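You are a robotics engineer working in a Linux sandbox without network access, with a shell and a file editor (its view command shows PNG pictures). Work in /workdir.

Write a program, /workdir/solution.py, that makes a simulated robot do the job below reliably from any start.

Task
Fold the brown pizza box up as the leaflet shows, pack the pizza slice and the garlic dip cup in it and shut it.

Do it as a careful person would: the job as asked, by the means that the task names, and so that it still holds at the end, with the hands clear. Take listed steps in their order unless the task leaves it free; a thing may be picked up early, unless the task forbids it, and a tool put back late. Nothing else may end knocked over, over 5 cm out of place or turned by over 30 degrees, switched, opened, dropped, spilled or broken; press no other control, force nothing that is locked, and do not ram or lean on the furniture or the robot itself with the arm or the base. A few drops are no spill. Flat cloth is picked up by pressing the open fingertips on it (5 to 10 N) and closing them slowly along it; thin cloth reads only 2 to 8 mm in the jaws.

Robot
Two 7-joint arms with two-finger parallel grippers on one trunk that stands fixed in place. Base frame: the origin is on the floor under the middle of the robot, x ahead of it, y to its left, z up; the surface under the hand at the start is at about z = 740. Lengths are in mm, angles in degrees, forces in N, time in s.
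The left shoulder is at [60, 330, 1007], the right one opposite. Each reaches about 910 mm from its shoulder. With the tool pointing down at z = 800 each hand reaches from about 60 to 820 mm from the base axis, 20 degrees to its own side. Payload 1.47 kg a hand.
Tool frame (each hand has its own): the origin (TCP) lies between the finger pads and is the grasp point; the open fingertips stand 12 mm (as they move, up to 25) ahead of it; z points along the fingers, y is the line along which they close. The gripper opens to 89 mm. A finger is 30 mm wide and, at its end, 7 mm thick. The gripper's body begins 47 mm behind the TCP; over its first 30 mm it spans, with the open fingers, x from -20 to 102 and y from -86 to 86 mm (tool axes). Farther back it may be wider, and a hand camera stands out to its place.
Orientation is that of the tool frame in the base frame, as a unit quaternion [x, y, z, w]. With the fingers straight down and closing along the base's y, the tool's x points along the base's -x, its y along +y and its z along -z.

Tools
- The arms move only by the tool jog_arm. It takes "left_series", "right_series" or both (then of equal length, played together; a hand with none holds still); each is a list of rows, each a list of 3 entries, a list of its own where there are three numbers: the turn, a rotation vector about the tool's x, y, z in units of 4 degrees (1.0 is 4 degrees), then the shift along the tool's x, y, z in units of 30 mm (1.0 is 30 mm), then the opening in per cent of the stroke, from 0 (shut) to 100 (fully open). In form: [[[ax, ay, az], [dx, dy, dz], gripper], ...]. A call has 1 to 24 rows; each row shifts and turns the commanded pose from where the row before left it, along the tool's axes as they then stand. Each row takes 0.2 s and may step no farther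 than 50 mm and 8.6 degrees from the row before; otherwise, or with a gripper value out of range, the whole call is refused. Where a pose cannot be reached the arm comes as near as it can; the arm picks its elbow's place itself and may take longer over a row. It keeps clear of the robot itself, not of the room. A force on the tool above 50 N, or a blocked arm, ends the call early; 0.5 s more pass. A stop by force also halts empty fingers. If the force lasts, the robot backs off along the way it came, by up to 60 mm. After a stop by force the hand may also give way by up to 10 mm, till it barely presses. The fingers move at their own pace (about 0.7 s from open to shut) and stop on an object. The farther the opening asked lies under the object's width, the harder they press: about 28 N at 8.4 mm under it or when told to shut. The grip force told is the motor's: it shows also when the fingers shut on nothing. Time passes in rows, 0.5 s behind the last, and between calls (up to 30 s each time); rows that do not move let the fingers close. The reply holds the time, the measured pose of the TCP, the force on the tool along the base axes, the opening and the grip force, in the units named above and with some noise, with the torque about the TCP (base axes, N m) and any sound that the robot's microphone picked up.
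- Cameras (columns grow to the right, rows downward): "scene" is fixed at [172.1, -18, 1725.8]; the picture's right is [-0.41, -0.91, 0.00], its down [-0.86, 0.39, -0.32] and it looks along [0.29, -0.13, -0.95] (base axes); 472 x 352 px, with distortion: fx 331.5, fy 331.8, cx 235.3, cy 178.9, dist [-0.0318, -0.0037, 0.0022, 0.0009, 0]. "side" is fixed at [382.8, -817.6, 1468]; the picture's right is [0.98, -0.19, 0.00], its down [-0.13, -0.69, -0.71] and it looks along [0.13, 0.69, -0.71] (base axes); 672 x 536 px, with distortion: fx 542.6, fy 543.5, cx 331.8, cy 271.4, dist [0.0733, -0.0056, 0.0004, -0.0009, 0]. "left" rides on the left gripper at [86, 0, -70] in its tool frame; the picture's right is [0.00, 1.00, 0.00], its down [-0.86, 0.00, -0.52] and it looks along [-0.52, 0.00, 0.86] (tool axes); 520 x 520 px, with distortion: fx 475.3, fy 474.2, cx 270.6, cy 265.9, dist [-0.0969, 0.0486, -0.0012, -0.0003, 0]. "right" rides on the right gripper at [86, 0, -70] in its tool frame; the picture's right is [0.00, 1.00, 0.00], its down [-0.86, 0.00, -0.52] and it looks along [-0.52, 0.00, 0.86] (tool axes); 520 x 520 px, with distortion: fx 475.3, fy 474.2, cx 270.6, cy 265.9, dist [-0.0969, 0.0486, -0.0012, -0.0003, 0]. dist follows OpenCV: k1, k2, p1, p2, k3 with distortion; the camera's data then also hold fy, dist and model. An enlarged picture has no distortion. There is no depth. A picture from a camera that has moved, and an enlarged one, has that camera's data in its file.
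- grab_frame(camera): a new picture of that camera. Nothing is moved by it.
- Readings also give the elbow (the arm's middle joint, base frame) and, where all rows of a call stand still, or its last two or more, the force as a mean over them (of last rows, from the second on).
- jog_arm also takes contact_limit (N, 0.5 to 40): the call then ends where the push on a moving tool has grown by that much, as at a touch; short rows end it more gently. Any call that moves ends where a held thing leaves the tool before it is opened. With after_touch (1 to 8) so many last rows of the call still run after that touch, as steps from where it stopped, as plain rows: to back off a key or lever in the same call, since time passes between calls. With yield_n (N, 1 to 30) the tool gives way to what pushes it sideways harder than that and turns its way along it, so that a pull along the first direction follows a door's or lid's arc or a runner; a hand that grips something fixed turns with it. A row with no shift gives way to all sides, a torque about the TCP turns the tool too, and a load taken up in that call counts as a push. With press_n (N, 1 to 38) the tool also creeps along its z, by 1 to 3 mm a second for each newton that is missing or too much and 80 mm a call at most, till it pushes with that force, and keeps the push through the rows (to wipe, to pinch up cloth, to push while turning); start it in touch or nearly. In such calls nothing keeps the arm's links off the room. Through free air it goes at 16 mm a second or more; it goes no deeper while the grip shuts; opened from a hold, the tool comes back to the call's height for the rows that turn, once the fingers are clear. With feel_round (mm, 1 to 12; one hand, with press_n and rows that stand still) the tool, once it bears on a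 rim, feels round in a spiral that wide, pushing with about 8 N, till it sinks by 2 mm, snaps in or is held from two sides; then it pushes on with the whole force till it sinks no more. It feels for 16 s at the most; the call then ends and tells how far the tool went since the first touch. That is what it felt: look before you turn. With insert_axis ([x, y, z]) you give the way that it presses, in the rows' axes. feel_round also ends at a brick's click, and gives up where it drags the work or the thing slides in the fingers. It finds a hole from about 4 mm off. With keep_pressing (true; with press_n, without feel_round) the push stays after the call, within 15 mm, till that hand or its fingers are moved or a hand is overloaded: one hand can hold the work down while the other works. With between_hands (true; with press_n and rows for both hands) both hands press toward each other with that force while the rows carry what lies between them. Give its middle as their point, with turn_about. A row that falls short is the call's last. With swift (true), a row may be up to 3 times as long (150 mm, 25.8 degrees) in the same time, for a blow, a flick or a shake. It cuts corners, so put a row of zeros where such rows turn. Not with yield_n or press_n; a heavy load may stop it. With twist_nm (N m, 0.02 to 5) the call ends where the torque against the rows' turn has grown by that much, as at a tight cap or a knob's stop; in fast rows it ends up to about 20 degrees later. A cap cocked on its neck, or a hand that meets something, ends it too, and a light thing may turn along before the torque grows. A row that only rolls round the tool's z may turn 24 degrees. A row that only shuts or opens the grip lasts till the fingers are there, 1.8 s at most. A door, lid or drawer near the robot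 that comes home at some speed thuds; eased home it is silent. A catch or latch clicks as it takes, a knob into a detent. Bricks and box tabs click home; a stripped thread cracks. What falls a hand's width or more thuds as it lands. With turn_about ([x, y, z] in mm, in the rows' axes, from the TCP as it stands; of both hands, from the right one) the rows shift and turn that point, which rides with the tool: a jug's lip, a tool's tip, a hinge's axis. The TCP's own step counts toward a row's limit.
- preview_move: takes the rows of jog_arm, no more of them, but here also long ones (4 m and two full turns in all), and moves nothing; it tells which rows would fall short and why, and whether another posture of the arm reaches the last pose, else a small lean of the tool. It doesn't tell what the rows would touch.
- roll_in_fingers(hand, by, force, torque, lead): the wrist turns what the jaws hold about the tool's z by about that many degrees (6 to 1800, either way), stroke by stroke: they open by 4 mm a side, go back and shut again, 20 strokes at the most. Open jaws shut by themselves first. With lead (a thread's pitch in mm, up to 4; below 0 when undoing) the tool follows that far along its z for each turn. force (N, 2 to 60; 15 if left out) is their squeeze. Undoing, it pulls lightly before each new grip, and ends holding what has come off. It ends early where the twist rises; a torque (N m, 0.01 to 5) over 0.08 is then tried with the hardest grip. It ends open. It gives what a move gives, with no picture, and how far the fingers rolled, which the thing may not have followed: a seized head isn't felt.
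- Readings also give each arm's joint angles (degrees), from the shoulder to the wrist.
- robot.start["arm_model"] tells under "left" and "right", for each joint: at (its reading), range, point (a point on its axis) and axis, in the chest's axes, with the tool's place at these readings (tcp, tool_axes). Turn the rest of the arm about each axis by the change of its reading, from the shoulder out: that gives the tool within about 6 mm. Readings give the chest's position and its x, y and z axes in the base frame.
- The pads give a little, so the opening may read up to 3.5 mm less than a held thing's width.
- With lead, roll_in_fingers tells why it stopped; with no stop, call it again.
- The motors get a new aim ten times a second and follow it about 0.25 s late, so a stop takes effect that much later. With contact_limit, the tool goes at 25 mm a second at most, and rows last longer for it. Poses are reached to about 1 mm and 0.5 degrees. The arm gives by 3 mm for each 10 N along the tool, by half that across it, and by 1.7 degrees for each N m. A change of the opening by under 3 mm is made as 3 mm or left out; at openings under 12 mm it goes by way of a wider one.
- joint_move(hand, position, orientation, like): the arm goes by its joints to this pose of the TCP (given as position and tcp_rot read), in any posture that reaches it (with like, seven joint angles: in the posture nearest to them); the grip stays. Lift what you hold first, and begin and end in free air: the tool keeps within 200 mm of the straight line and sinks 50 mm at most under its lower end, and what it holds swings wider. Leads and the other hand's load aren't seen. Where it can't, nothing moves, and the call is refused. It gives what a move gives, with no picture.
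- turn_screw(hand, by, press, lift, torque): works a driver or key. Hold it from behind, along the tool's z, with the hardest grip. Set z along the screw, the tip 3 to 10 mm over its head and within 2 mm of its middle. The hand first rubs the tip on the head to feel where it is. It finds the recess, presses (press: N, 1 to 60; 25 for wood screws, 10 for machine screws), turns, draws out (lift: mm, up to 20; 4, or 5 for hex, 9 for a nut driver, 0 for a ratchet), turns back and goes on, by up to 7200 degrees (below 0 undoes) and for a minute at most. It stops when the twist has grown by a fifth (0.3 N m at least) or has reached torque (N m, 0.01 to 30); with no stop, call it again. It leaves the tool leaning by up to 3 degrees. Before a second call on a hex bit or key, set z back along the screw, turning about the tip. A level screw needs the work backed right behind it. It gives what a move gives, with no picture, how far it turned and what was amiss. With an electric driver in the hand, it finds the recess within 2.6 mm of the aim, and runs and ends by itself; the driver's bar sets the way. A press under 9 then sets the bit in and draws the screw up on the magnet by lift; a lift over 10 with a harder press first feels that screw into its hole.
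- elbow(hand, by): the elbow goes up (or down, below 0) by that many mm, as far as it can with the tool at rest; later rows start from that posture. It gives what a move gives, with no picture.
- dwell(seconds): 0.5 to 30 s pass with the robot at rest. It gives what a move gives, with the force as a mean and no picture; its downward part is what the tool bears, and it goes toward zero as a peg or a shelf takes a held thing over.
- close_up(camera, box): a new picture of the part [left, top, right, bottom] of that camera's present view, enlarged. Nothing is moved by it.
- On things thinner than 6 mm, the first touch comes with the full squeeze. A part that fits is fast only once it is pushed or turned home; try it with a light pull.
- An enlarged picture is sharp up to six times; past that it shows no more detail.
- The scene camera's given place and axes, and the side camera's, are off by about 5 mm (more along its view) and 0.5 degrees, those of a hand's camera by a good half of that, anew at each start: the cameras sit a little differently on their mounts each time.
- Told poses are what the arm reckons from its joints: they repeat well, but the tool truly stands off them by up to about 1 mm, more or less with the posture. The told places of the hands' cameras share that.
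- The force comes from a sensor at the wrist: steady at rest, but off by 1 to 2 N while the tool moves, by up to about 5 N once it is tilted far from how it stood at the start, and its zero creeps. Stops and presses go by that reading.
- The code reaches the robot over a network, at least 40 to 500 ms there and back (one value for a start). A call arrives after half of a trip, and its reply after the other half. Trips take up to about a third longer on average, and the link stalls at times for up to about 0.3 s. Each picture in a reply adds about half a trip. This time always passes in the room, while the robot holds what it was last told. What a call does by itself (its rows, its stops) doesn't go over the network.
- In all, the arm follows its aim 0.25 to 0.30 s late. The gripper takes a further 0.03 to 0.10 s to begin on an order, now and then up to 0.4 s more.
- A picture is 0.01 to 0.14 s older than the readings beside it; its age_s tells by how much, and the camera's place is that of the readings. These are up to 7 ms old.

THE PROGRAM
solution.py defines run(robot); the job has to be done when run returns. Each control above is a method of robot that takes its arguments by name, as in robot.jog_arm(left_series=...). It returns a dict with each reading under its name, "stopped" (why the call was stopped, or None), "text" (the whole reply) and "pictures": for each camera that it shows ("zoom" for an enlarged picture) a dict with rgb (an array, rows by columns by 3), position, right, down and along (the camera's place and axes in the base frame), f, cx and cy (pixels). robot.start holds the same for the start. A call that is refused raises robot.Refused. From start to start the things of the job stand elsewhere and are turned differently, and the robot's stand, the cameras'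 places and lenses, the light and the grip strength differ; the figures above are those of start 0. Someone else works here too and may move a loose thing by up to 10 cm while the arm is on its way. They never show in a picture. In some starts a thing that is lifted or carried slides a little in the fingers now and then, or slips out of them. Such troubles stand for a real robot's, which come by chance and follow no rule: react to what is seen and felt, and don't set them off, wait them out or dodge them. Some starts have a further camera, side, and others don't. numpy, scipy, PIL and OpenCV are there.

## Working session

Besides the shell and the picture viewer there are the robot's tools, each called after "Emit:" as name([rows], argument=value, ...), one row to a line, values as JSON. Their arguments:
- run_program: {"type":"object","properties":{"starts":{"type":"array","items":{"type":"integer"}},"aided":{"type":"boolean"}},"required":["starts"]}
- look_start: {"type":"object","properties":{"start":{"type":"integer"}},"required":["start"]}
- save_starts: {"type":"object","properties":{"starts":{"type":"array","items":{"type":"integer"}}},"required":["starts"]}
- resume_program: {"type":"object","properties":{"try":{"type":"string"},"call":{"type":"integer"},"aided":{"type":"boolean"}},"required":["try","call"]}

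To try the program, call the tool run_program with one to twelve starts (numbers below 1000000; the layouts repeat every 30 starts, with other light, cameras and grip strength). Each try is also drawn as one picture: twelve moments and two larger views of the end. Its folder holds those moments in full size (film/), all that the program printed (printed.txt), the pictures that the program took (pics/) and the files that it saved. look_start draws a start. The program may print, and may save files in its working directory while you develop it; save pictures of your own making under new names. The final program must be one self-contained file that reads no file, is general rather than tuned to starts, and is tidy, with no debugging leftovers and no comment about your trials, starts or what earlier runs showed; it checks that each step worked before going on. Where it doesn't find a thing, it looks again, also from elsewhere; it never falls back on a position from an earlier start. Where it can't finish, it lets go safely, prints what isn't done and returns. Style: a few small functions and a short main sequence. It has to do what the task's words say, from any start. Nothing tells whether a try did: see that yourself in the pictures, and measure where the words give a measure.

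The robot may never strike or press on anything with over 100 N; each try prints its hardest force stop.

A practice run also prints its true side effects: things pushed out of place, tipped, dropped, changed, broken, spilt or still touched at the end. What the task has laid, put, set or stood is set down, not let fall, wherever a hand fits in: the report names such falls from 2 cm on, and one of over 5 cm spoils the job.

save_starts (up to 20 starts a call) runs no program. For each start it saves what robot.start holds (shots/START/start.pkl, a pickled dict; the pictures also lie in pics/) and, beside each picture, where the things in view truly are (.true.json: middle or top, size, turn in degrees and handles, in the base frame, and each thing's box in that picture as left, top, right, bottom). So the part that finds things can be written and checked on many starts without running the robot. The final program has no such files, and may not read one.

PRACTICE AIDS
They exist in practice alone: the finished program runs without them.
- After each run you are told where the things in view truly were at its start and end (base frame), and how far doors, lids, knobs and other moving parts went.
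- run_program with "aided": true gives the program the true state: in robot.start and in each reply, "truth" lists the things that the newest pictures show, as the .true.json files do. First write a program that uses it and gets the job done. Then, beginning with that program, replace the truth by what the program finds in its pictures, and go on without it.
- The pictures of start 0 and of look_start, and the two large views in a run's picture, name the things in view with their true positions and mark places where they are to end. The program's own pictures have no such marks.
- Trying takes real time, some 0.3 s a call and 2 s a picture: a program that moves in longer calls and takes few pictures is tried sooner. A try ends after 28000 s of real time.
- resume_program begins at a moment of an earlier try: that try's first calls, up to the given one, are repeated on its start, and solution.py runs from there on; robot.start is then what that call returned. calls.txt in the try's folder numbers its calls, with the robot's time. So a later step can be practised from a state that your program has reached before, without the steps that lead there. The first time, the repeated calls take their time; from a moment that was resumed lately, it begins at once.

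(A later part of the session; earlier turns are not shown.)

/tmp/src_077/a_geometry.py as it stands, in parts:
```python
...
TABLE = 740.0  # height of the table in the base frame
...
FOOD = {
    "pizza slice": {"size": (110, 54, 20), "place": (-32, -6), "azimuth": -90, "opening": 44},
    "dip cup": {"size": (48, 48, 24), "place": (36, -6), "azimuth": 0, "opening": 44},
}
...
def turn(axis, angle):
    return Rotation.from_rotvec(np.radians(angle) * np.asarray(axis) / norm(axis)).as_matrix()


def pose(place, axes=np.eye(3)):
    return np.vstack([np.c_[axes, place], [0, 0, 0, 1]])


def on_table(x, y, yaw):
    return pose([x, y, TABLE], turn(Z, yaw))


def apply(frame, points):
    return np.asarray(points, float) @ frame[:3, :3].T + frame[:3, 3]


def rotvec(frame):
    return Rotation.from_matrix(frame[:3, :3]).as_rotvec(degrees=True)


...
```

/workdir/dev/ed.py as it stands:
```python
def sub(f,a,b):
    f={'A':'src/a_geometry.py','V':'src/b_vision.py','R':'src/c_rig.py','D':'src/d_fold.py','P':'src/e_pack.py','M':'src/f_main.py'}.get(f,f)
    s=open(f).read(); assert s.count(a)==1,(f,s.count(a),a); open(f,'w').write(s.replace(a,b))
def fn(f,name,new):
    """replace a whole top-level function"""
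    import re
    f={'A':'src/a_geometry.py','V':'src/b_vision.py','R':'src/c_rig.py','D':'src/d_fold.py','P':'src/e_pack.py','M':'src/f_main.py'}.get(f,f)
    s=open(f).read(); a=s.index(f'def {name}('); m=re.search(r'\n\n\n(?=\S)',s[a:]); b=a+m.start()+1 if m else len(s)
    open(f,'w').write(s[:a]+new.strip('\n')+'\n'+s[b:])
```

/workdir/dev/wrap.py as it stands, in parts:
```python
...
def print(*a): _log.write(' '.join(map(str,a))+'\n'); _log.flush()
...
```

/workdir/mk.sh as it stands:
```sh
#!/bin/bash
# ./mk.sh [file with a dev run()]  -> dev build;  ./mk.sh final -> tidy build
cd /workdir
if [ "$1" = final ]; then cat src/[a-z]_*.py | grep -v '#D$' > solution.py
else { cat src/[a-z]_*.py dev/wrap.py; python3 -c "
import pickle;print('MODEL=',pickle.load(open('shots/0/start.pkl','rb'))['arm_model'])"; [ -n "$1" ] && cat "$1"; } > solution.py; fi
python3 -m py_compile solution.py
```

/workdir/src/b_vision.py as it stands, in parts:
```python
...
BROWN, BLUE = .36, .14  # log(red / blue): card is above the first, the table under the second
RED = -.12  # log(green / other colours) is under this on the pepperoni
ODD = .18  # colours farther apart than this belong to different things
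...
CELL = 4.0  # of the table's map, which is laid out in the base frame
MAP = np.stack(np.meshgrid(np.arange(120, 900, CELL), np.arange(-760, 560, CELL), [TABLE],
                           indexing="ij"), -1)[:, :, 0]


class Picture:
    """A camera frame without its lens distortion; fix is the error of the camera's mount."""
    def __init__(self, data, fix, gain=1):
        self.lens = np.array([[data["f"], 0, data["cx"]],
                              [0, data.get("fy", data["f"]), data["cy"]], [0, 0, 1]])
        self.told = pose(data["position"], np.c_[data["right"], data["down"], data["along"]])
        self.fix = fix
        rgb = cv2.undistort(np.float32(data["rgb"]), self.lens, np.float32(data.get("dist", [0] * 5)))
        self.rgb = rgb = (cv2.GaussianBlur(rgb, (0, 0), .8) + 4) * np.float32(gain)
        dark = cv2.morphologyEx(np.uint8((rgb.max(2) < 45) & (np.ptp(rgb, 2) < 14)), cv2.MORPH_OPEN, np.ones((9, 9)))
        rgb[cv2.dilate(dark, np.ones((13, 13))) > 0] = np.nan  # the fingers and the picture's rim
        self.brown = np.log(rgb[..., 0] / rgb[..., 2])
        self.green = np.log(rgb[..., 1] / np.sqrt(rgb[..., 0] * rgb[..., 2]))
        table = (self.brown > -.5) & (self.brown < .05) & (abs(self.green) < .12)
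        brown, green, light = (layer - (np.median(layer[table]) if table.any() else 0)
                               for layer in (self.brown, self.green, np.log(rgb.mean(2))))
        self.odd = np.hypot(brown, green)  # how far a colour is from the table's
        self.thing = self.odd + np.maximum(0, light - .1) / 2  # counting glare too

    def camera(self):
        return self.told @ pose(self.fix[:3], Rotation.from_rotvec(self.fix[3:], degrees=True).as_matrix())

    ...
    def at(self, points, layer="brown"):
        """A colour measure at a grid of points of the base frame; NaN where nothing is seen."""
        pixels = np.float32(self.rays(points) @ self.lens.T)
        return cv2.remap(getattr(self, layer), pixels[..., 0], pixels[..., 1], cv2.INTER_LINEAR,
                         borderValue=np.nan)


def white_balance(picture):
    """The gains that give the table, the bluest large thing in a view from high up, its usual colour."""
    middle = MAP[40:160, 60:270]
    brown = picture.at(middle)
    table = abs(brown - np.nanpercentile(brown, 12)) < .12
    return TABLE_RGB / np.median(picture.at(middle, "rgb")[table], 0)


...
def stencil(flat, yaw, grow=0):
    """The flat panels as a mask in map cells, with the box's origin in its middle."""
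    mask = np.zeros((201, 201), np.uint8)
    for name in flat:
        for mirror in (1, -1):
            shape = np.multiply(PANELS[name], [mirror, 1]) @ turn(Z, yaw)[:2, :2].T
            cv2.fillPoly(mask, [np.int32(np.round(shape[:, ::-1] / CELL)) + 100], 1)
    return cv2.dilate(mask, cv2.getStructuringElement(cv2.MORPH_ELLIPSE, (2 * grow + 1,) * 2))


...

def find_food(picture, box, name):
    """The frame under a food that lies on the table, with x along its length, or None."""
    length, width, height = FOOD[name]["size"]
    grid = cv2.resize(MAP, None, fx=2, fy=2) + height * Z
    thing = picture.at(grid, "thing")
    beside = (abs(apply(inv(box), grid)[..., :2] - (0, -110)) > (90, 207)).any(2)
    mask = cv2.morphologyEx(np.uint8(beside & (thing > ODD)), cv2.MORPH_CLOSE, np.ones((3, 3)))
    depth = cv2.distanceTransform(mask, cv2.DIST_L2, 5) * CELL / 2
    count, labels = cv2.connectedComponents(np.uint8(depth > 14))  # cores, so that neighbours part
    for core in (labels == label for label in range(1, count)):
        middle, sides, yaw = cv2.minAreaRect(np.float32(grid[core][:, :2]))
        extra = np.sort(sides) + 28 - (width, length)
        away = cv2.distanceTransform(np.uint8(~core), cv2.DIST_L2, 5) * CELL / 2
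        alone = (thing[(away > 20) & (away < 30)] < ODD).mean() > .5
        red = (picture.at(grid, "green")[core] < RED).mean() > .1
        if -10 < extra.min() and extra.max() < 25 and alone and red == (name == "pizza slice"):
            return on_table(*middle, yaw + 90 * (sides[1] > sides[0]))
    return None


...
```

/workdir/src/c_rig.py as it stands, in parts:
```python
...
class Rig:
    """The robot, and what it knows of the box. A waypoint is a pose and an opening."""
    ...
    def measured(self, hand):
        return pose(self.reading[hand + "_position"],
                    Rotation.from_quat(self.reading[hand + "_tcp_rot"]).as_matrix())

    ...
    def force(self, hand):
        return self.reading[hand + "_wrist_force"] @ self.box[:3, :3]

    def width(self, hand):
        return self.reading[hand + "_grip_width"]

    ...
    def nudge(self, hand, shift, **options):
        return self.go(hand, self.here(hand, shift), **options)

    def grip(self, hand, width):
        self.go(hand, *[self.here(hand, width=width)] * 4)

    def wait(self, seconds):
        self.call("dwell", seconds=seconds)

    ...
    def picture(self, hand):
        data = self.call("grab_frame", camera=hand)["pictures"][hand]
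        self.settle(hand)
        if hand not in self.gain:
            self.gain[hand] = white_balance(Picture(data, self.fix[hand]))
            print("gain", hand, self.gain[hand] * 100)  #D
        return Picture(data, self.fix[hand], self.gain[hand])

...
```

```bash
cd /workdir; d=$(ls -d runs/* | tail -1); echo $d; cat $d/log.txt | paste - -
```

```text
runs/085_start97
 56.2:0.0 51.4:1.1 49.6:2.6 47.7:3.1 | 47.7:3.0	 56.2:0.0 54.0:1.0 51.1:1.0 47.7:1.4 | 47.7:2.2
 55.5:0.0 52.9:0.1 49.2:1.4 47.4:2.3 | 47.4:2.1	 55.9:0.0 53.3:0.0 50.0:0.1 46.6:2.7 | 46.6:2.2
 55.9:0.0 52.9:0.1 50.3:1.4 48.1:1.7 | 48.1:1.6	 55.9:0.0 52.9:0.0 50.3:0.7 48.1:2.4 | 48.1:2.1
 55.5:0.0 52.9:0.0 49.6:0.5 46.6:3.0 | 46.6:2.5	 56.2:0.2 53.6:0.1 49.6:0.6 47.4:2.0 | 47.4:2.6
 56.2:0.0 53.3:0.1 49.2:1.6 47.4:2.6 | 47.4:2.5	 55.9:0.0 53.3:0.2 48.8:2.0 48.8:3.2 | 47.4:2.3
 55.9:0.0 53.3:0.0 50.3:0.9 47.7:2.1 | 47.7:2.2	 56.2:0.0 53.6:0.0 49.2:1.2 47.4:1.8 | 47.4:1.7
 55.9:0.0 53.3:0.1 50.3:0.5 46.2:2.0 | 46.2:2.5	 56.2:0.1 53.6:0.0 50.3:0.9 46.2:2.5 | 46.2:3.2
 56.2:0.0 53.3:0.0 50.3:0.4 48.5:1.8 | 47.7:2.0	 56.2:0.0 52.5:0.0 50.0:1.8 47.4:2.3 | 47.4:2.5
 55.9:0.1 52.9:0.0 50.3:0.7 48.5:1.9 | 47.7:2.2	 56.2:0.0 53.6:0.1 49.2:1.2 47.4:2.3 | 47.4:2.5
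 55.9:0.0 53.3:0.2 49.6:1.0 48.5:1.7 | 46.6:3.0	 56.2:0.1 53.6:0.0 49.2:1.4 47.4:2.1 | 47.4:1.8
 55.9:0.1 52.9:0.0 50.3:0.9 46.2:2.6 | 46.2:2.5	 56.2:0.1 53.6:0.0 50.3:0.7 43.3:6.7 | 48.1:1.3
 55.5:0.0 52.9:0.2 50.0:0.7 48.5:1.5 | 47.7:2.0	 56.2:0.1 53.6:0.0 49.2:1.3 47.4:1.9 | 47.4:1.4
 55.9:0.0 52.9:0.2 50.3:0.9 48.1:3.1 | 47.7:1.8	 55.5:0.0 52.5:0.0 50.0:1.1 46.6:1.9 | 46.6:2.1
 55.9:0.0 52.9:0.1 50.3:1.6 46.2:2.4 | 46.2:2.8	 55.9:0.0 53.3:0.0 49.2:1.1 46.6:2.3 | 47.4:2.5
 55.9:0.0 52.9:0.1 50.3:0.4 50.0:2.1 | 46.2:2.5	 56.2:0.1 53.3:0.0 49.2:0.7 47.4:1.8 | 47.4:2.0
 55.9:0.0 53.3:0.0 49.6:0.7 47.4:2.5 | 47.4:2.3	 56.2:0.1 53.3:0.1 48.8:0.4 46.6:2.3 | 46.6:2.6
 55.5:0.0 52.9:0.0 50.0:1.1 48.1:1.7 | 47.7:1.5	 56.2:0.1 52.5:0.0 50.0:0.7 46.6:1.9 | 46.6:1.9
 55.9:0.1 52.9:0.0 50.3:0.9 46.2:2.2 | 46.2:2.2	 56.2:0.0 53.3:0.0 49.2:0.9 47.4:2.6 | 47.4:2.0
 55.9:0.1 52.9:0.1 50.3:0.9 44.4:5.5 | 48.1:1.3	 55.5:0.1 52.9:0.0 50.0:1.1 48.5:2.2 | 47.7:1.3
 56.2:0.0 53.6:0.0 50.0:0.6 46.6:1.7 | 46.6:1.9	 55.9:0.1 52.9:0.1 50.3:0.3 48.5:1.6 | 48.1:2.4
 55.5:0.1 52.9:0.1 50.0:0.8 47.4:2.5 | 47.4:1.5	 55.9:0.0 52.9:0.1 50.3:1.4 48.1:1.9 | 48.1:0.9
 55.9:0.1 52.9:0.0 50.3:1.1 48.1:1.5 | 56.2:0.2	 56.2:0.0 53.6:0.0 50.3:0.5 46.2:2.3 | 46.2:2.3
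 56.2:0.0 53.3:0.0 51.4:0.0 46.6:0.0 | 47.7:1.6	
```

```bash
cd /workdir; cat > dev/t4.py <<'E'

def run(robot):
    rig=Rig(robot); h='left'
    rig.aim[h]=(rig.measured(h),74)
    def rd(): return f" {rig.width(h)}:{rig.reading['left_grip_force']}"
    for k in range(50):
        rig.grip(h,48.5); o=rd()
        rig.wait(.5+.07*(k%7)); o+=rd()
        rig.nudge(h,12*Z); o+=rd()
        rig.wait(1); o+=rd()+f" {rig.force(h)[2]:.1f}"
        rig.nudge(h,-12*Z,step=4)
        print(o)
        rig.grip(h,74)
E
./mk.sh dev/t4.py
```

```text
(no output)
```

Emit:
resume_program(try="083_start97", call=368)

```text
start 97: the program ran to its end; ended at 1238 s after 300 calls; force stops 0; side effects: none; picture: runs/086_start97/film.png
truly, at the start (base frame, mm): brown pizza box middle [405.0, 31.0, 741.0], turned -154.0 degrees; pizza slice middle [632.0, 328.0, 750.0], turned -101.0 degrees; brown pizza box inside top [406.0, 29.0, 743.0], turned -154.0 degrees; garlic dip cup middle [461.0, 267.0, 752.0], turned -85.0 degrees; brown pizza box back wall middle [455.0, -74.0, 741.0], turned to -0.0 degrees (shut 90.0, open 0.0); brown pizza box right side middle [305.0, -17.0, 741.0], turned to 0.0 degrees (shut 90.0, open 0.0); brown pizza box right back ear middle [355.0, -121.0, 741.0], turned to 0.0 degrees (shut 90.0, open 0.0); brown pizza box left side middle [505.0, 78.0, 741.0], turned to 0.0 degrees (shut 90.0, open 0.0); brown pizza box left back ear middle [554.0, -26.0, 741.0], turned to 0.0 degrees (shut 90.0, open 0.0); brown pizza box front wall middle [355.0, 135.0, 741.0], turned to -0.0 degrees (shut 90.0, open 0.0); brown pizza box right front ear middle [255.0, 89.0, 741.0], turned to -0.0 degrees (shut 90.0, open 0.0); brown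 pizza box lid middle [503.0, -174.0, 741.0], turned to 0.0 degrees (shut 90.0, open 0.0); brown pizza box wall top middle [343.0, 160.0, 741.0], turned to -0.0 degrees (shut 90.0, open 0.0); brown pizza box right lid wing middle [413.0, -220.0, 741.0], turned to 0.0 degrees (shut 90.0, open 0.0); brown pizza box inner wall middle [332.0, 184.0, 741.0], turned to 0.0 degrees (shut 90.0, open 0.0); brown pizza box left front ear middle [454.0, 184.0, 741.0], turned to -0.0 degrees (shut 90.0, open 0.0)
truly, at the end (base frame, mm): brown pizza box middle [442.0, -120.0, 741.0], turned -176.0 degrees; pizza slice middle [637.0, 326.0, 750.0], turned -102.0 degrees; brown pizza box inside top [442.0, -121.0, 743.0], turned -176.0 degrees; garlic dip cup middle [461.0, 267.0, 752.0], turned -85.0 degrees; brown pizza box lid flap middle [462.0, -406.0, 861.0], turned to 68.1 degrees (shut 90.0, open 0.0); brown pizza box lid middle [457.0, -331.0, 803.0], turned to -1.1 degrees (shut 90.0, open 0.0); brown pizza box right lid wing middle [376.0, -331.0, 821.0], turned to 95.8 degrees (shut 90.0, open 0.0); brown pizza box left lid wing middle [537.0, -319.0, 821.0], turned to 93.6 degrees (shut 90.0, open 0.0); brown pizza box back wall middle [450.0, -232.0, 753.0], turned to 27.8 degrees (shut 90.0, open 0.0); brown pizza box left back ear middle [508.0, -206.0, 766.0], turned to 85.2 degrees (shut 90.0, open 0.0); brown pizza box right back ear middle [389.0, -213.0, 765.0], turned to 86.5 degrees (shut 90.0, open 0.0); brown pizza box front wall middle [435.0, -28.0, 766.0], turned to 89.5 degrees (shut 90.0, open 0.0); brown pizza box wall top middle [436.0, -31.0, 790.0], turned to 80.9 degrees (shut 90.0, open 0.0); brown pizza box inner wall middle [436.0, -35.0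, 767.0], turned to 98.1 degrees (shut 90.0, open 0.0); brown pizza box right side middle [356.0, -126.0, 766.0], turned to 90.8 degrees (shut 90.0, open 0.0); brown pizza box left side middle [528.0, -114.0, 766.0], turned to 89.8 degrees (shut 90.0, open 0.0)
truly, parts that move: brown pizza box back wall turns from 90 (shut) to 0 (open) degrees: -0 at the start, -0 to 27.8 on the way, 27.8 at the end; brown pizza box right side turns from 90 (shut) to 0 (open) degrees: 0 at the start, 0 to 90.8 on the way, 90.8 at the end; brown pizza box right back ear turns from 90 (shut) to 0 (open) degrees: 0 at the start, 0 to 86.5 on the way, 86.5 at the end; brown pizza box left side turns from 90 (shut) to 0 (open) degrees: 0 at the start, 0 to 89.8 on the way, 89.8 at the end; brown pizza box left back ear turns from 90 (shut) to 0 (open) degrees: 0 at the start, 0 to 85.2 on the way, 85.2 at the end; brown pizza box front wall turns from 90 (shut) to 0 (open) degrees: -0 at the start, -0 to 89.5 on the way, 89.5 at the end; brown pizza box right front ear turns from 90 (shut) to 0 (open) degrees: -0 at the start, -0 to -0 on the way, -0 at the end; brown pizza box lid turns from 90 (shut) to 0 (open) degrees: 0 at the start, -1.1 to 0 on the way, -1.1 at the end
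```

```bash
cd /workdir; d=$(ls -d runs/* | tail -1); echo $d; cat $d/log.txt | paste - -
```

```text
runs/086_start97
 49.2:1.6 49.2:2.2 49.2:1.8 49.2:2.0 -0.7	 49.2:1.6 49.2:2.2 48.8:1.7 48.8:1.7 -0.5
 48.1:2.6 48.1:3.4 47.7:2.7 48.1:2.4 -0.7	 49.6:1.2 48.8:1.7 48.8:1.7 48.8:1.7 -0.3
 48.5:2.0 48.5:2.1 48.5:1.9 48.5:1.8 -0.1	 49.2:2.3 49.2:1.8 49.2:1.7 49.2:2.0 -0.2
 48.8:1.7 48.8:2.2 48.8:1.3 48.8:1.2 -0.5	 48.1:2.2 48.1:2.3 48.1:1.6 48.1:1.9 -0.6
 48.8:1.3 48.8:2.7 48.8:1.0 48.8:1.4 -0.2	 48.8:1.9 48.8:2.1 48.5:1.7 48.5:1.6 -0.4
 49.2:1.8 49.2:1.4 49.2:1.0 49.2:1.1 -0.4	 48.8:1.6 49.2:1.8 48.8:1.5 48.8:1.4 -0.1
 47.4:2.9 47.4:2.9 47.4:2.6 47.4:1.8 -0.1	 49.2:1.6 49.2:2.3 48.8:1.8 48.8:1.2 0.0
 47.7:3.0 47.7:2.7 47.7:2.0 47.7:2.5 -0.5	 49.2:1.9 49.2:1.6 49.2:0.8 49.2:1.6 0.0
 47.7:2.3 47.7:2.8 47.7:2.4 47.4:2.7 -0.3	 49.2:1.8 49.2:1.9 49.2:1.6 49.2:1.2 -0.4
 48.8:2.0 48.8:2.2 48.8:1.8 48.8:1.5 -0.4	 48.5:1.7 48.5:1.2 48.5:1.6 48.5:1.8 -0.3
 49.2:1.8 49.2:1.7 49.2:1.2 49.2:1.1 -0.2	 48.8:2.2 49.2:1.9 48.8:1.2 48.8:1.5 -0.7
 49.6:1.2 49.2:1.6 49.2:1.7 49.2:1.2 -0.3	 48.8:1.9 48.8:1.1 48.8:1.7 48.8:1.5 -0.5
 47.7:2.8 47.7:2.7 47.7:2.3 47.7:2.0 -0.5	 49.2:1.3 49.2:1.6 49.2:1.3 49.2:1.4 -0.5
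 48.1:2.4 48.5:2.3 48.1:1.9 48.1:2.1 -0.2	 48.1:2.3 48.1:2.5 47.7:2.7 47.7:2.1 -0.4
 47.7:2.2 47.7:2.6 47.7:2.4 47.7:2.1 -0.3	 49.2:2.5 49.2:1.5 49.2:1.9 49.2:1.9 -0.5
 49.6:1.1 49.2:1.2 49.2:1.2 49.2:1.1 -0.2	 48.8:1.3 48.8:1.6 48.8:1.7 48.8:1.4 -0.2
 47.7:2.3 47.7:2.1 47.7:1.8 47.7:2.0 -0.3	 48.1:2.1 48.1:1.7 48.1:2.2 48.1:2.2 -0.8
 48.8:1.8 48.8:1.6 48.8:1.2 48.8:1.3 -0.4	 48.5:1.7 48.8:2.3 48.5:1.2 48.5:1.9 -0.6
 49.2:1.3 49.2:1.5 49.2:1.5 49.2:1.5 -0.4	 47.7:2.4 47.7:2.6 47.7:1.7 47.7:2.0 -0.2
 49.2:1.8 49.2:2.1 49.2:1.7 49.2:1.4 -0.4	 48.8:1.5 48.8:1.6 48.8:1.4 48.8:1.3 -0.2
 48.5:1.3 48.5:2.2 48.1:2.3 48.1:1.8 -0.2	 48.8:2.5 48.8:2.4 48.8:1.1 48.8:1.6 -0.4
 50.0:2.6 48.5:1.7 48.5:1.4 48.5:1.9 -0.8	 48.8:1.6 48.8:1.2 48.8:1.5 48.8:1.4 -0.2
 48.5:1.2 48.5:2.1 48.5:2.1 48.5:1.1 -0.6	 49.2:1.8 49.2:1.6 48.8:1.6 48.8:1.3 -0.1
 48.1:2.4 48.1:2.7 48.1:2.3 48.1:1.9 -0.5	 48.1:2.0 48.1:2.2 48.1:2.0 48.1:2.4 -0.2
 48.1:2.1 48.1:1.7 48.1:1.8 48.1:1.9 -0.6	 48.5:2.2 48.5:2.2 48.1:2.1 48.1:1.9 -0.3
```

```bash
cd /workdir; cat > dev/lib.py <<'E'
import pickle,json,glob,sys,re
exec(open('src/a_geometry.py').read()+open('src/b_vision.py').read())
np.set_printoptions(precision=2,suppress=True,linewidth=220)
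_G={}
def load(f):
    g=pickle.load(open(f,'rb')); d=f.rsplit('/',1)[0]
    p=dict(g['pic'],rgb=cv2.imread(f[:-3]+'png')[:,:,::-1])
    if 'gain' in g and g['cam'] in g['gain']: G=g['gain'][g['cam']]
    else:
        if d not in _G:
            _G[d]={}
            for x in sorted(glob.glob(d+'/g_*.pkl'))[:2]:
                q=pickle.load(open(x,'rb')); _G[d][q['cam']]=white_balance(Picture(dict(q['pic'],rgb=cv2.imread(x[:-3]+'png')[:,:,::-1]),np.zeros(6)))
        G=_G[d].get(g['cam'],1)
    return g,Picture(p,g['fix'][g['cam']],G)
def step_of(d):
    return {int(k):int(n) for k,n in re.findall(r'STEP (\d+) .*#(\d+)',open(d+'/log.txt').read())}
E
cat > dev/fc.py <<'E'
exec(open('dev/lib.py').read())
T=[]
for d in sorted(glob.glob('runs/083_*'))[:6]:
    st=step_of(d)
    f=[x for x in sorted(glob.glob(d+'/g_*.pkl')) if int(x[-7:-4])==st[17]][0]
    g,P=load(f)
    G=apply(g['box'],np.stack(np.meshgrid(np.arange(-130,130,1.),np.arange(-170,130,1.),[22]),-1)[:,:,0])
    rgb=np.nan_to_num(P.at(G,'rgb')); b=np.nan_to_num(P.at(G)); gr=np.nan_to_num(P.at(G,'green')); l=np.log(rgb.mean(2)/112+1e-3)
    cm=lambda a,lo,hi:cv2.applyColorMap(np.uint8(np.clip((a-lo)/(hi-lo)*255,0,255)),cv2.COLORMAP_TURBO)
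    T.append(np.vstack([np.uint8(np.clip(rgb[...,::-1],0,255)),cm(b,-.4,1.6),cm(gr,-.45,.55),cm(l,-1,1)]))
cv2.imwrite('pics/m.png',np.hstack(T))
E
python3 dev/fc.py
```

```text
(no output)
```

View /workdir/pics/m.png

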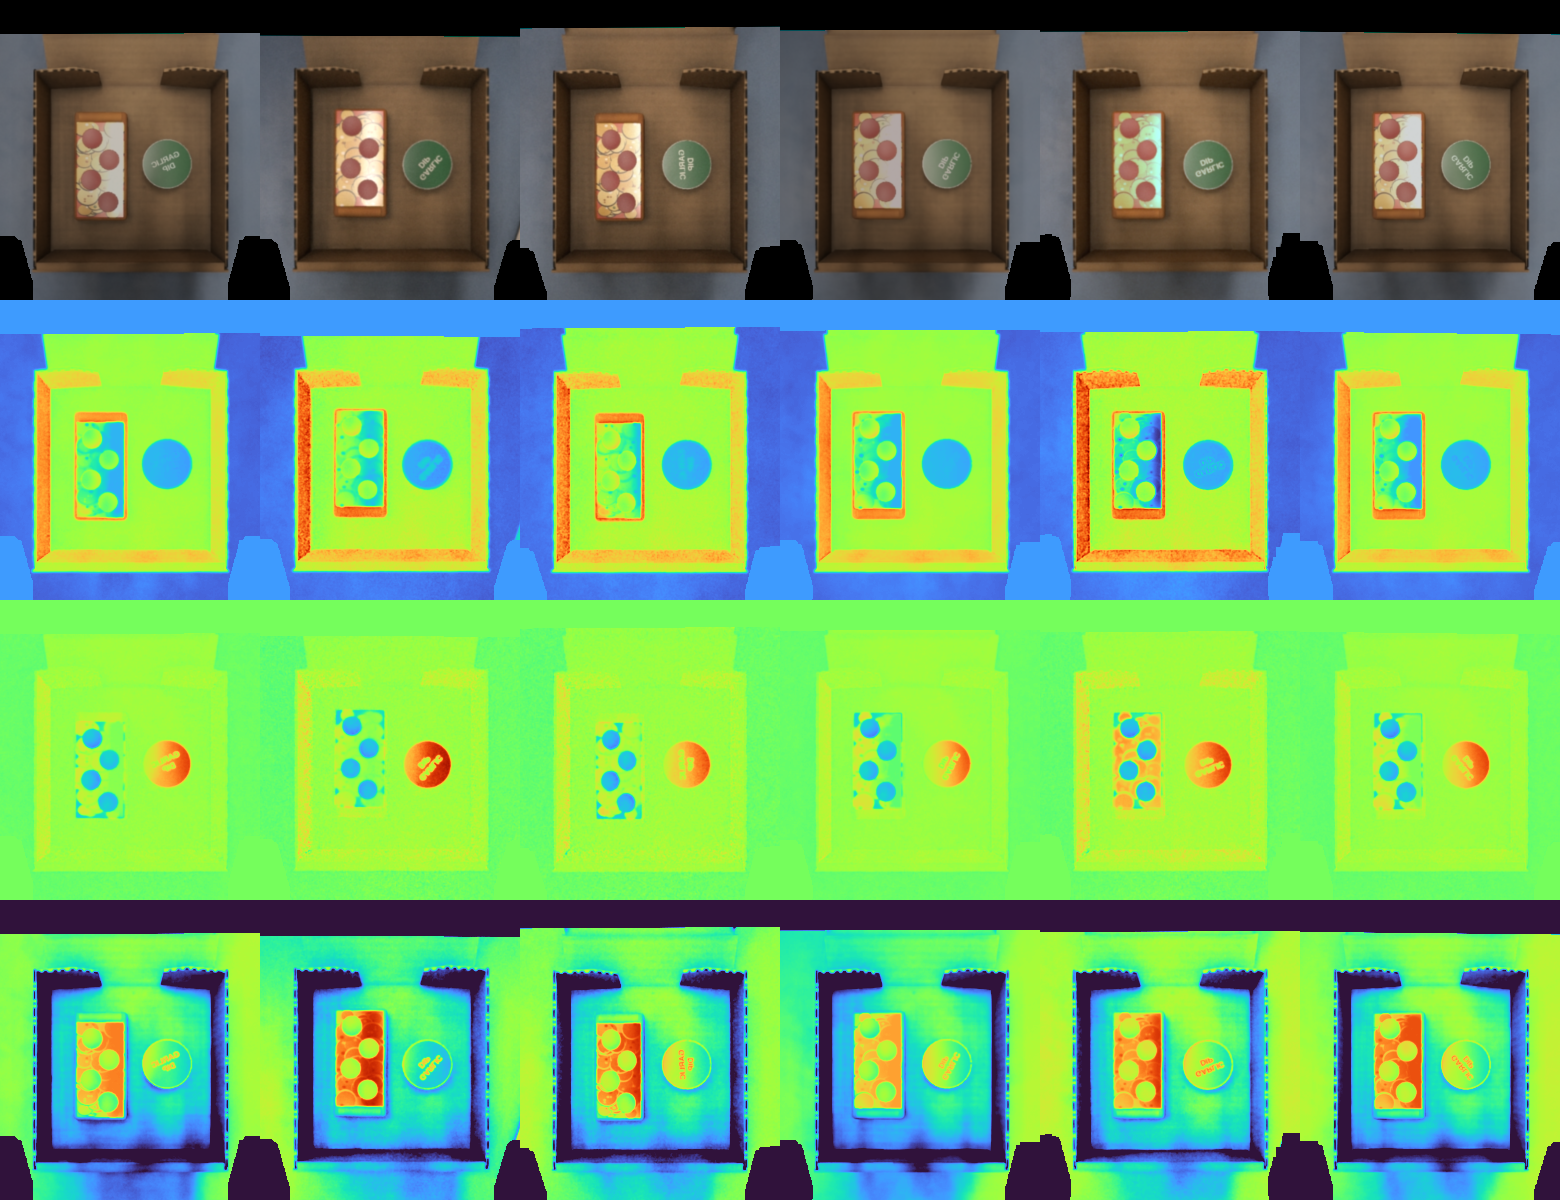

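```bash
cd /workdir; cat > /tmp/e.py <<'E'
exec(open('dev/ed.py').read())
sub('V','''        self.thing = self.odd + np.maximum(0, light - .1) / 2  # counting glare too
''','''        self.thing = self.odd + np.maximum(0, light - .1) / 2  # counting glare too
        self.card = np.float32((self.brown > BROWN) & (abs(self.green - .07) < .1) & (light + brown < 1.05))
''')
fn('V','find_food','''
def shows_food(picture, box, points):
    """Which of a grid of points, in the base frame, show neither card nor table."""
    in_tray = abs(apply(inv(box), points)[..., :2]).max(-1) < 84
    return (picture.at(points, "card") < .5) & (picture.at(points, "thing") > ODD * ~in_tray)


def find_food(picture, box, name):
    """The frame under a food, with x along its length, or None."""
    length, width, height = FOOD[name]["size"]
    grid = cv2.resize(MAP, None, fx=2, fy=2) + height * Z
    mask = cv2.morphologyEx(np.uint8(shows_food(picture, box, grid)), cv2.MORPH_CLOSE, np.ones((3, 3)))
    depth = cv2.distanceTransform(mask, cv2.DIST_L2, 5) * CELL / 2
    count, labels = cv2.connectedComponents(np.uint8(depth > 14))  # cores, so that neighbours part
    for core in (labels == label for label in range(1, count)):
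        middle, sides, yaw = cv2.minAreaRect(np.float32(grid[core][:, :2]))
        extra = (np.sort(sides) + 28) / (width, length)
        away = cv2.distanceTransform(np.uint8(~core), cv2.DIST_L2, 5) * CELL / 2
        alone = mask[(away > 20) & (away < 30)].mean() < .5
        red = (picture.at(grid, "green")[core] < RED).mean() > .1
        if .7 < extra.min() and extra.max() < 1.5 and alone and red == (name == "pizza slice"):
            return on_table(*middle, yaw + 90 * (sides[1] > sides[0]))
    return None
''')
E
python3 /tmp/e.py
cat > dev/fc2.py <<'E'
exec(open('dev/lib.py').read())
from multiprocessing import Pool
def one(f):
    g,P=load(f); out=[]
    if g['cam']!='left': return out
    for name in FOOD:
        t=[t for t in g['truth'] if t['name'].endswith(name)]
        s=find_food(P,g['box'],name); h=P.camera()[2,3]-TABLE
        if not t:
            if s is not None: out.append((f,name,'ghost',h,0,0,0,0))
            continue
        t=t[0]
        if t['centre'][2]>760: continue
        F=pose(np.add(t['centre'],[0,0,10]),turn(Z,t['yaw'])); c=apply(F,[[(x*t['size'][0]/2,y*t['size'][1]/2,0) for x in(-1,1) for y in (-1,1)]])
        vis=np.isfinite(P.at(c)).all(); tray=abs(apply(inv(g['box']),t['centre'])[:2]).max()<85
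        if s is None: out.append((f,name,'miss' if vis else 'cut',h,tray,0,0,0))
        else:
            e=apply(inv(F),s[:3,3]); out.append((f,name,'ok' if vis else 'okcut',h,tray,e[0],e[1],((rotvec(s)[2]-t['yaw'])%180-90)*(name=='pizza slice')))
    return out
fs=[]
for d in sorted(glob.glob('runs/083_*')+glob.glob('runs/077_*')+glob.glob('runs/074_*')):
    st=step_of(d)
    if 17 in st: fs+=[x for x in sorted(glob.glob(d+'/g_*.pkl')) if st[15]<int(x[-7:-4])<=st[17]]
R=[r for o in Pool(6).map(one,fs) for r in o]
import collections
G=collections.defaultdict(list)
for r in R: G[(r[1],'tray' if r[4] else 'table','low' if r[3]<220 else 'near' if r[3]<400 else 'high',r[2])].append(r)
for k in sorted(G):
    a=np.array([r[5:] for r in G[k]],float); print(k,len(a),abs(a).mean(0),abs(a).max(0),[r[0][5:-4] for r in G[k]][:5] if k[3] in('miss','ghost') else G[k][abs(a).max(1).argmax()][0][5:-4])
E
python3 dev/fc2.py
```

```text
('dip cup', 'table', 'high', 'ok') 50 [121.56 121.68   0.  ] [489.25 391.93   0.  ] 074_start28/g_416
('dip cup', 'table', 'low', 'cut') 40 [0. 0. 0.] [0. 0. 0.] 074_start0/g_420
('dip cup', 'table', 'low', 'ok') 22 [3.91 1.63 0.  ] [68.96 20.72  0.  ] 083_start107/g_416
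('dip cup', 'table', 'low', 'okcut') 4 [213.32  60.62   0.  ] [350.09 142.65   0.  ] 083_start109/g_373
('dip cup', 'table', 'near', 'cut') 81 [0. 0. 0.] [0. 0. 0.] 074_start0/g_412
('dip cup', 'table', 'near', 'ok') 24 [0.49 0.44 0.  ] [1.34 1.16 0.  ] 077_start35/g_389
('dip cup', 'table', 'near', 'okcut') 9 [120.03 139.44   0.  ] [325.77 393.03   0.  ] 074_start28/g_369
('dip cup', 'tray', 'near', 'ok') 20 [0.66 0.5  0.  ] [1.99 1.98 0.  ] 074_start20/g_428
('pizza slice', 'table', 'high', 'miss') 10 [0. 0. 0.] [0. 0. 0.] ['074_start10/g_389', '074_start20/g_390', '077_start33/g_391', '077_start36/g_337', '077_start38/g_339']
('pizza slice', 'table', 'high', 'ok') 13 [1.06 4.13 0.62] [ 2.88 17.43  2.43] 074_start26/g_361
('pizza slice', 'table', 'high', 'okcut') 1 [0.78 3.45 2.43] [0.78 3.45 2.43] 074_start28/g_365
('pizza slice', 'table', 'low', 'miss') 12 [0. 0. 0.] [0. 0. 0.] ['074_start0/g_420', '074_start10/g_393', '074_start20/g_394', '074_start28/g_371', '077_start31/g_369']
('pizza slice', 'table', 'low', 'ok') 10 [0.73 5.46 1.01] [ 1.67 15.27  4.09] 077_start33/g_395
('pizza slice', 'table', 'near', 'cut') 22 [0. 0. 0.] [0. 0. 0.] 074_start0/g_412
('pizza slice', 'table', 'near', 'miss') 6 [0. 0. 0.] [0. 0. 0.] ['074_start10/g_391', '074_start26/g_363', '083_start102/g_339', '083_start109/g_364', '083_start34/g_364']
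('pizza slice', 'table', 'near', 'ok') 19 [0.53 6.11 0.47] [ 1.93 14.3   1.1 ] 074_start0/g_418
('pizza slice', 'tray', 'high', 'cut') 26 [0. 0. 0.] [0. 0. 0.] 074_start0/g_438
('pizza slice', 'tray', 'low', 'cut') 43 [0. 0. 0.] [0. 0. 0.] 074_start0/g_442
('pizza slice', 'tray', 'low', 'okcut') 1 [1.93 4.03 1.  ] [1.93 4.03 1.  ] 074_start28/g_400
('pizza slice', 'tray', 'near', 'cut') 23 [0. 0. 0.] [0. 0. 0.] 074_start0/g_440
('pizza slice', 'tray', 'near', 'miss') 5 [0. 0. 0.] [0. 0. 0.] ['074_start10/g_404', '074_start10/g_406', '074_start10/g_425', '083_start109/g_378', '083_start109/g_380']
('pizza slice', 'tray', 'near', 'ok') 59 [0.75 2.59 0.88] [5.41 6.44 4.  ] 083_start97/g_378
```

```bash
cd /workdir; cat > dev/fc3.py <<'E'
exec(open('dev/lib.py').read())
T=[]
for f in sys.argv[1:]:
    g,P=load('runs/'+f+'.pkl'); t=[t for t in g['truth'] if t['name']=='pizza slice'][0]
    G=apply(pose([*t['centre'][:2],760],turn(Z,t['yaw'])),np.stack(np.meshgrid(np.arange(-50,50,.5),np.arange(-70,70,.5),[0]),-1)[:,:,0])
    rgb=np.nan_to_num(P.at(G,'rgb')); b=np.nan_to_num(P.at(G)); gr=np.nan_to_num(P.at(G,'green')); l=np.log(rgb.mean(2)/112+1e-3)
    cm=lambda a,lo,hi:cv2.applyColorMap(np.uint8(np.clip((a-lo)/(hi-lo)*255,0,255)),cv2.COLORMAP_TURBO)
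    T.append(np.vstack([np.uint8(np.clip(rgb[...,::-1],0,255)),cm(b,-.4,1.6),cm(gr,-.45,.55),np.dstack([np.uint8(shows_food(P,g['box'],G))*255]*3)]))
cv2.imwrite('pics/m.png',np.hstack(T))
E
python3 dev/fc3.py 074_start10/g_389 077_start33/g_391 074_start10/g_391 074_start26/g_363 083_start102/g_339 074_start0/g_420 074_start10/g_404 083_start109/g_378
```

```text
(no output)
```

View /workdir/pics/m.png

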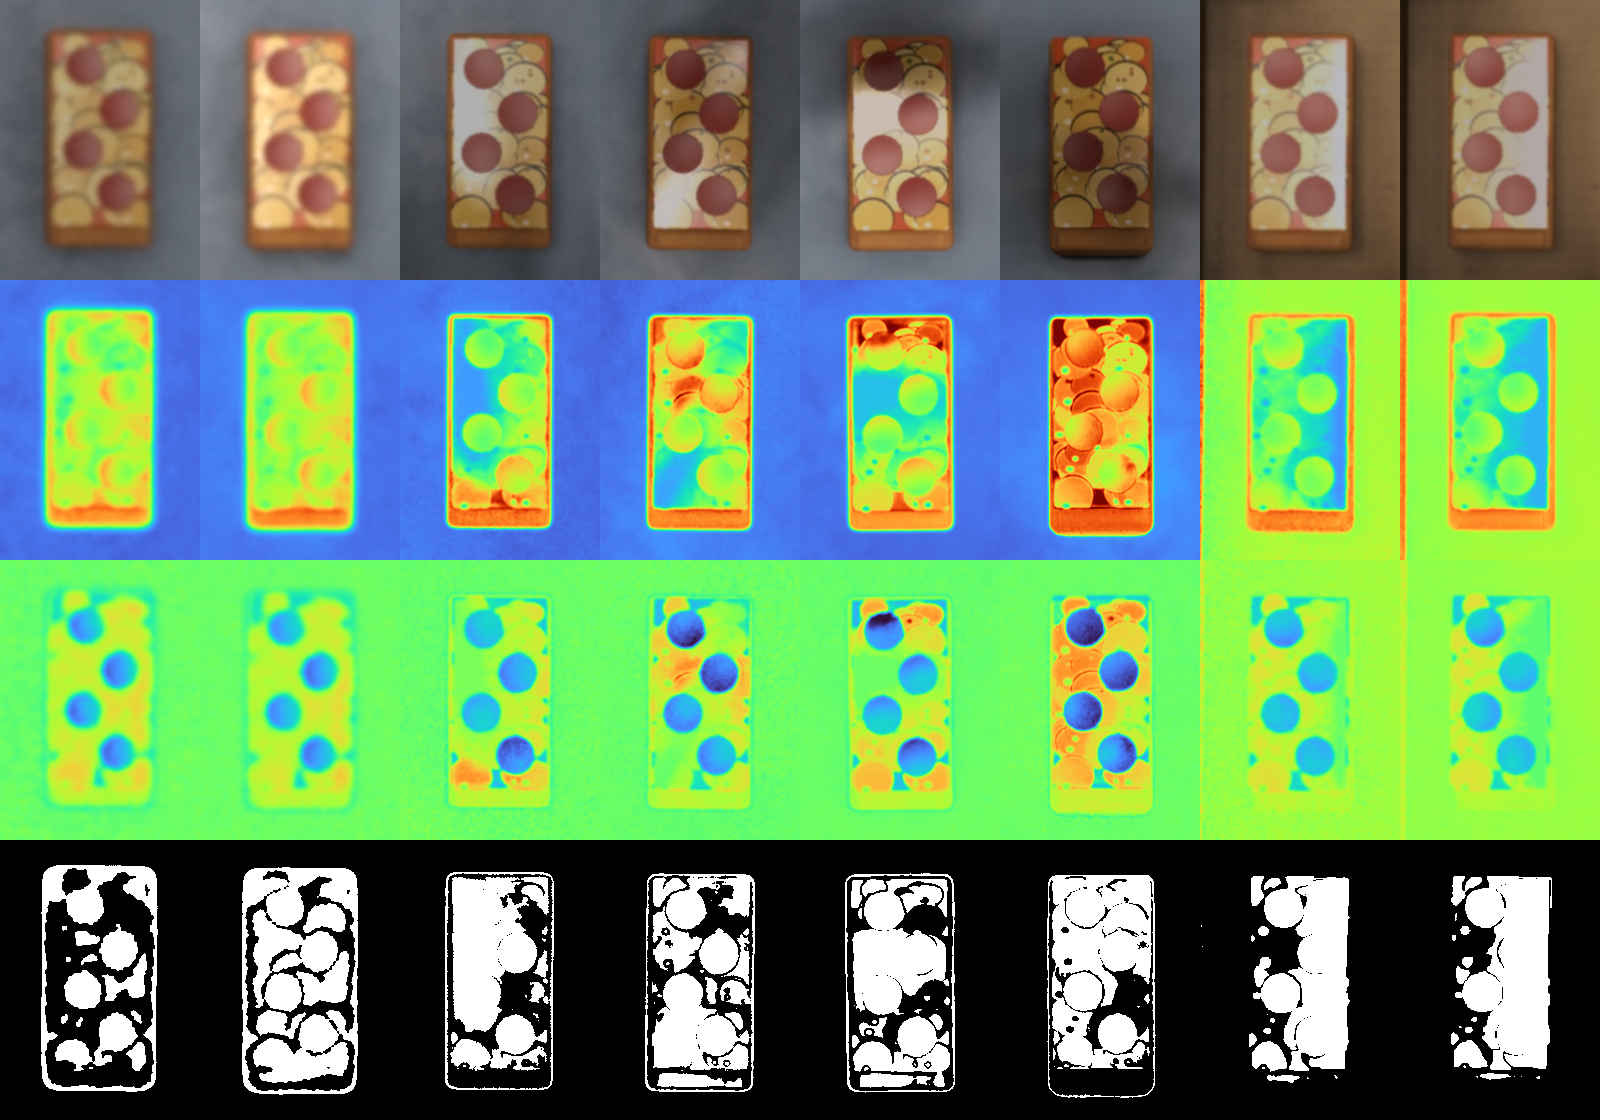

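```bash
cd /workdir; cat > /tmp/e.py <<'E'
exec(open('dev/ed.py').read())
sub('V','''        self.card = np.float32((self.brown > BROWN) & (abs(self.green - .07) < .1) & (light + brown < 1.05))
''','')
s=open('src/b_vision.py').read(); s=s[:s.index('def shows_food')]+'''def disc(diameter):
    return cv2.getStructuringElement(cv2.MORPH_ELLIPSE, (diameter,) * 2)


def patches(mask):
    """Each connected part of a mask over FOOD_MAP: its cells, its frame with x along it, and its sides."""
    count, labels = cv2.connectedComponents(mask)
    for cells in (labels == label for label in range(1, count)):
        middle, sides, yaw = cv2.minAreaRect(np.float32(FOOD_MAP[cells][:, :2]))
        yield cells, on_table(*middle, yaw + 90 * (sides[1] > sides[0])), sorted(sides)


def find_slice(picture, box):
    """The frame under the slice, known by its rounds of pepperoni, or None."""
    rounds = cv2.morphologyEx(np.uint8(picture.at(FOOD_MAP, "green") < RED), cv2.MORPH_OPEN, disc(5))
    for _, frame, (width, length) in patches(cv2.dilate(rounds, disc(11))):
        print('     slice?', width, length)  #T
        if 44 < width < 66 and 82 < length < 115:
            return frame
    return None


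def find_cup(picture, box):
    """The frame under the cup, a round patch of its size on the table or in the tray, or None."""
    local, thing = apply(inv(box), FOOD_MAP)[..., :2], picture.at(FOOD_MAP, "thing")
    beside = (abs(local - (0, -110)) > (90, 207)).any(2)
    mask = np.where(abs(local).max(2) < 84, picture.at(FOOD_MAP) < BROWN, beside & (thing > ODD))
    mask = cv2.morphologyEx(np.uint8(mask), cv2.MORPH_CLOSE, np.ones((3, 3)))
    for core, frame, (width, length) in patches(cv2.erode(mask, disc(15))):  # cores, so that neighbours part
        ring = cv2.dilate(np.uint8(core), disc(31)) > cv2.dilate(np.uint8(core), disc(21))
        alone = (mask | np.isnan(thing))[ring].mean() < .5
        if 10 < width and length < 45 and alone and (picture.at(FOOD_MAP, "green")[core] < RED).mean() < .1:
            return frame
    return None
'''
s=s.replace('''indexing="ij"), -1)[:, :, 0]
''','''indexing="ij"), -1)[:, :, 0]
FOOD_MAP = cv2.resize(MAP, None, fx=2, fy=2) + 23 * Z  # finer, at the height of the food's tops
''').replace('cv2.getStructuringElement(cv2.MORPH_ELLIPSE, (2 * grow + 1,) * 2)','disc(2 * grow + 1)').replace("        print('     slice?', width, length)  #T\n",'')
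open('src/b_vision.py','w').write(s)
E
python3 /tmp/e.py; sed -i "s/s=find_food(P,g\['box'\],name)/s=(find_cup if 'cup' in name else find_slice)(P,g['box'])/" dev/fc2.py; python3 dev/fc2.py
```

```text
('dip cup', 'table', 'high', 'ok') 50 [0.77 0.67 0.  ] [1.98 3.15 0.  ] 077_start36/g_337
('dip cup', 'table', 'low', 'cut') 42 [0. 0. 0.] [0. 0. 0.] 074_start0/g_420
('dip cup', 'table', 'low', 'ok') 22 [0.62 0.6  0.  ] [1.37 1.27 0.  ] 074_start20/g_416
('dip cup', 'table', 'low', 'okcut') 2 [109.54 182.44   0.  ] [218.51 364.05   0.  ] 074_start28/g_371
('dip cup', 'table', 'near', 'cut') 85 [0. 0. 0.] [0. 0. 0.] 074_start0/g_412
('dip cup', 'table', 'near', 'ok') 24 [0.44 0.57 0.  ] [1.54 1.27 0.  ] 077_start38/g_363
('dip cup', 'table', 'near', 'okcut') 5 [1.79 0.96 0.  ] [3.49 2.82 0.  ] 077_start33/g_406
('dip cup', 'tray', 'near', 'ok') 20 [0.88 0.63 0.  ] [1.41 1.84 0.  ] 077_start36/g_375
('pizza slice', 'table', 'high', 'ok') 23 [0.71 4.6  0.96] [2.2  6.38 2.6 ] 083_start34/g_362
('pizza slice', 'table', 'high', 'okcut') 1 [1.33 6.71 1.53] [1.33 6.71 1.53] 074_start28/g_365
('pizza slice', 'table', 'low', 'ok') 22 [0.52 4.38 0.88] [1.94 7.07 2.57] 074_start10/g_393
('pizza slice', 'table', 'near', 'cut') 22 [0. 0. 0.] [0. 0. 0.] 074_start0/g_412
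('pizza slice', 'table', 'near', 'ok') 25 [0.55 4.32 0.9 ] [1.84 5.41 2.43] 074_start28/g_367
('pizza slice', 'tray', 'high', 'cut') 26 [0. 0. 0.] [0. 0. 0.] 074_start0/g_438
('pizza slice', 'tray', 'low', 'cut') 43 [0. 0. 0.] [0. 0. 0.] 074_start0/g_442
('pizza slice', 'tray', 'low', 'okcut') 1 [0.83 3.97 1.73] [0.83 3.97 1.73] 074_start28/g_400
('pizza slice', 'tray', 'near', 'cut') 23 [0. 0. 0.] [0. 0. 0.] 074_start0/g_440
('pizza slice', 'tray', 'near', 'ok') 64 [0.73 4.68 1.22] [2.25 6.05 2.6 ] 074_start26/g_376
```

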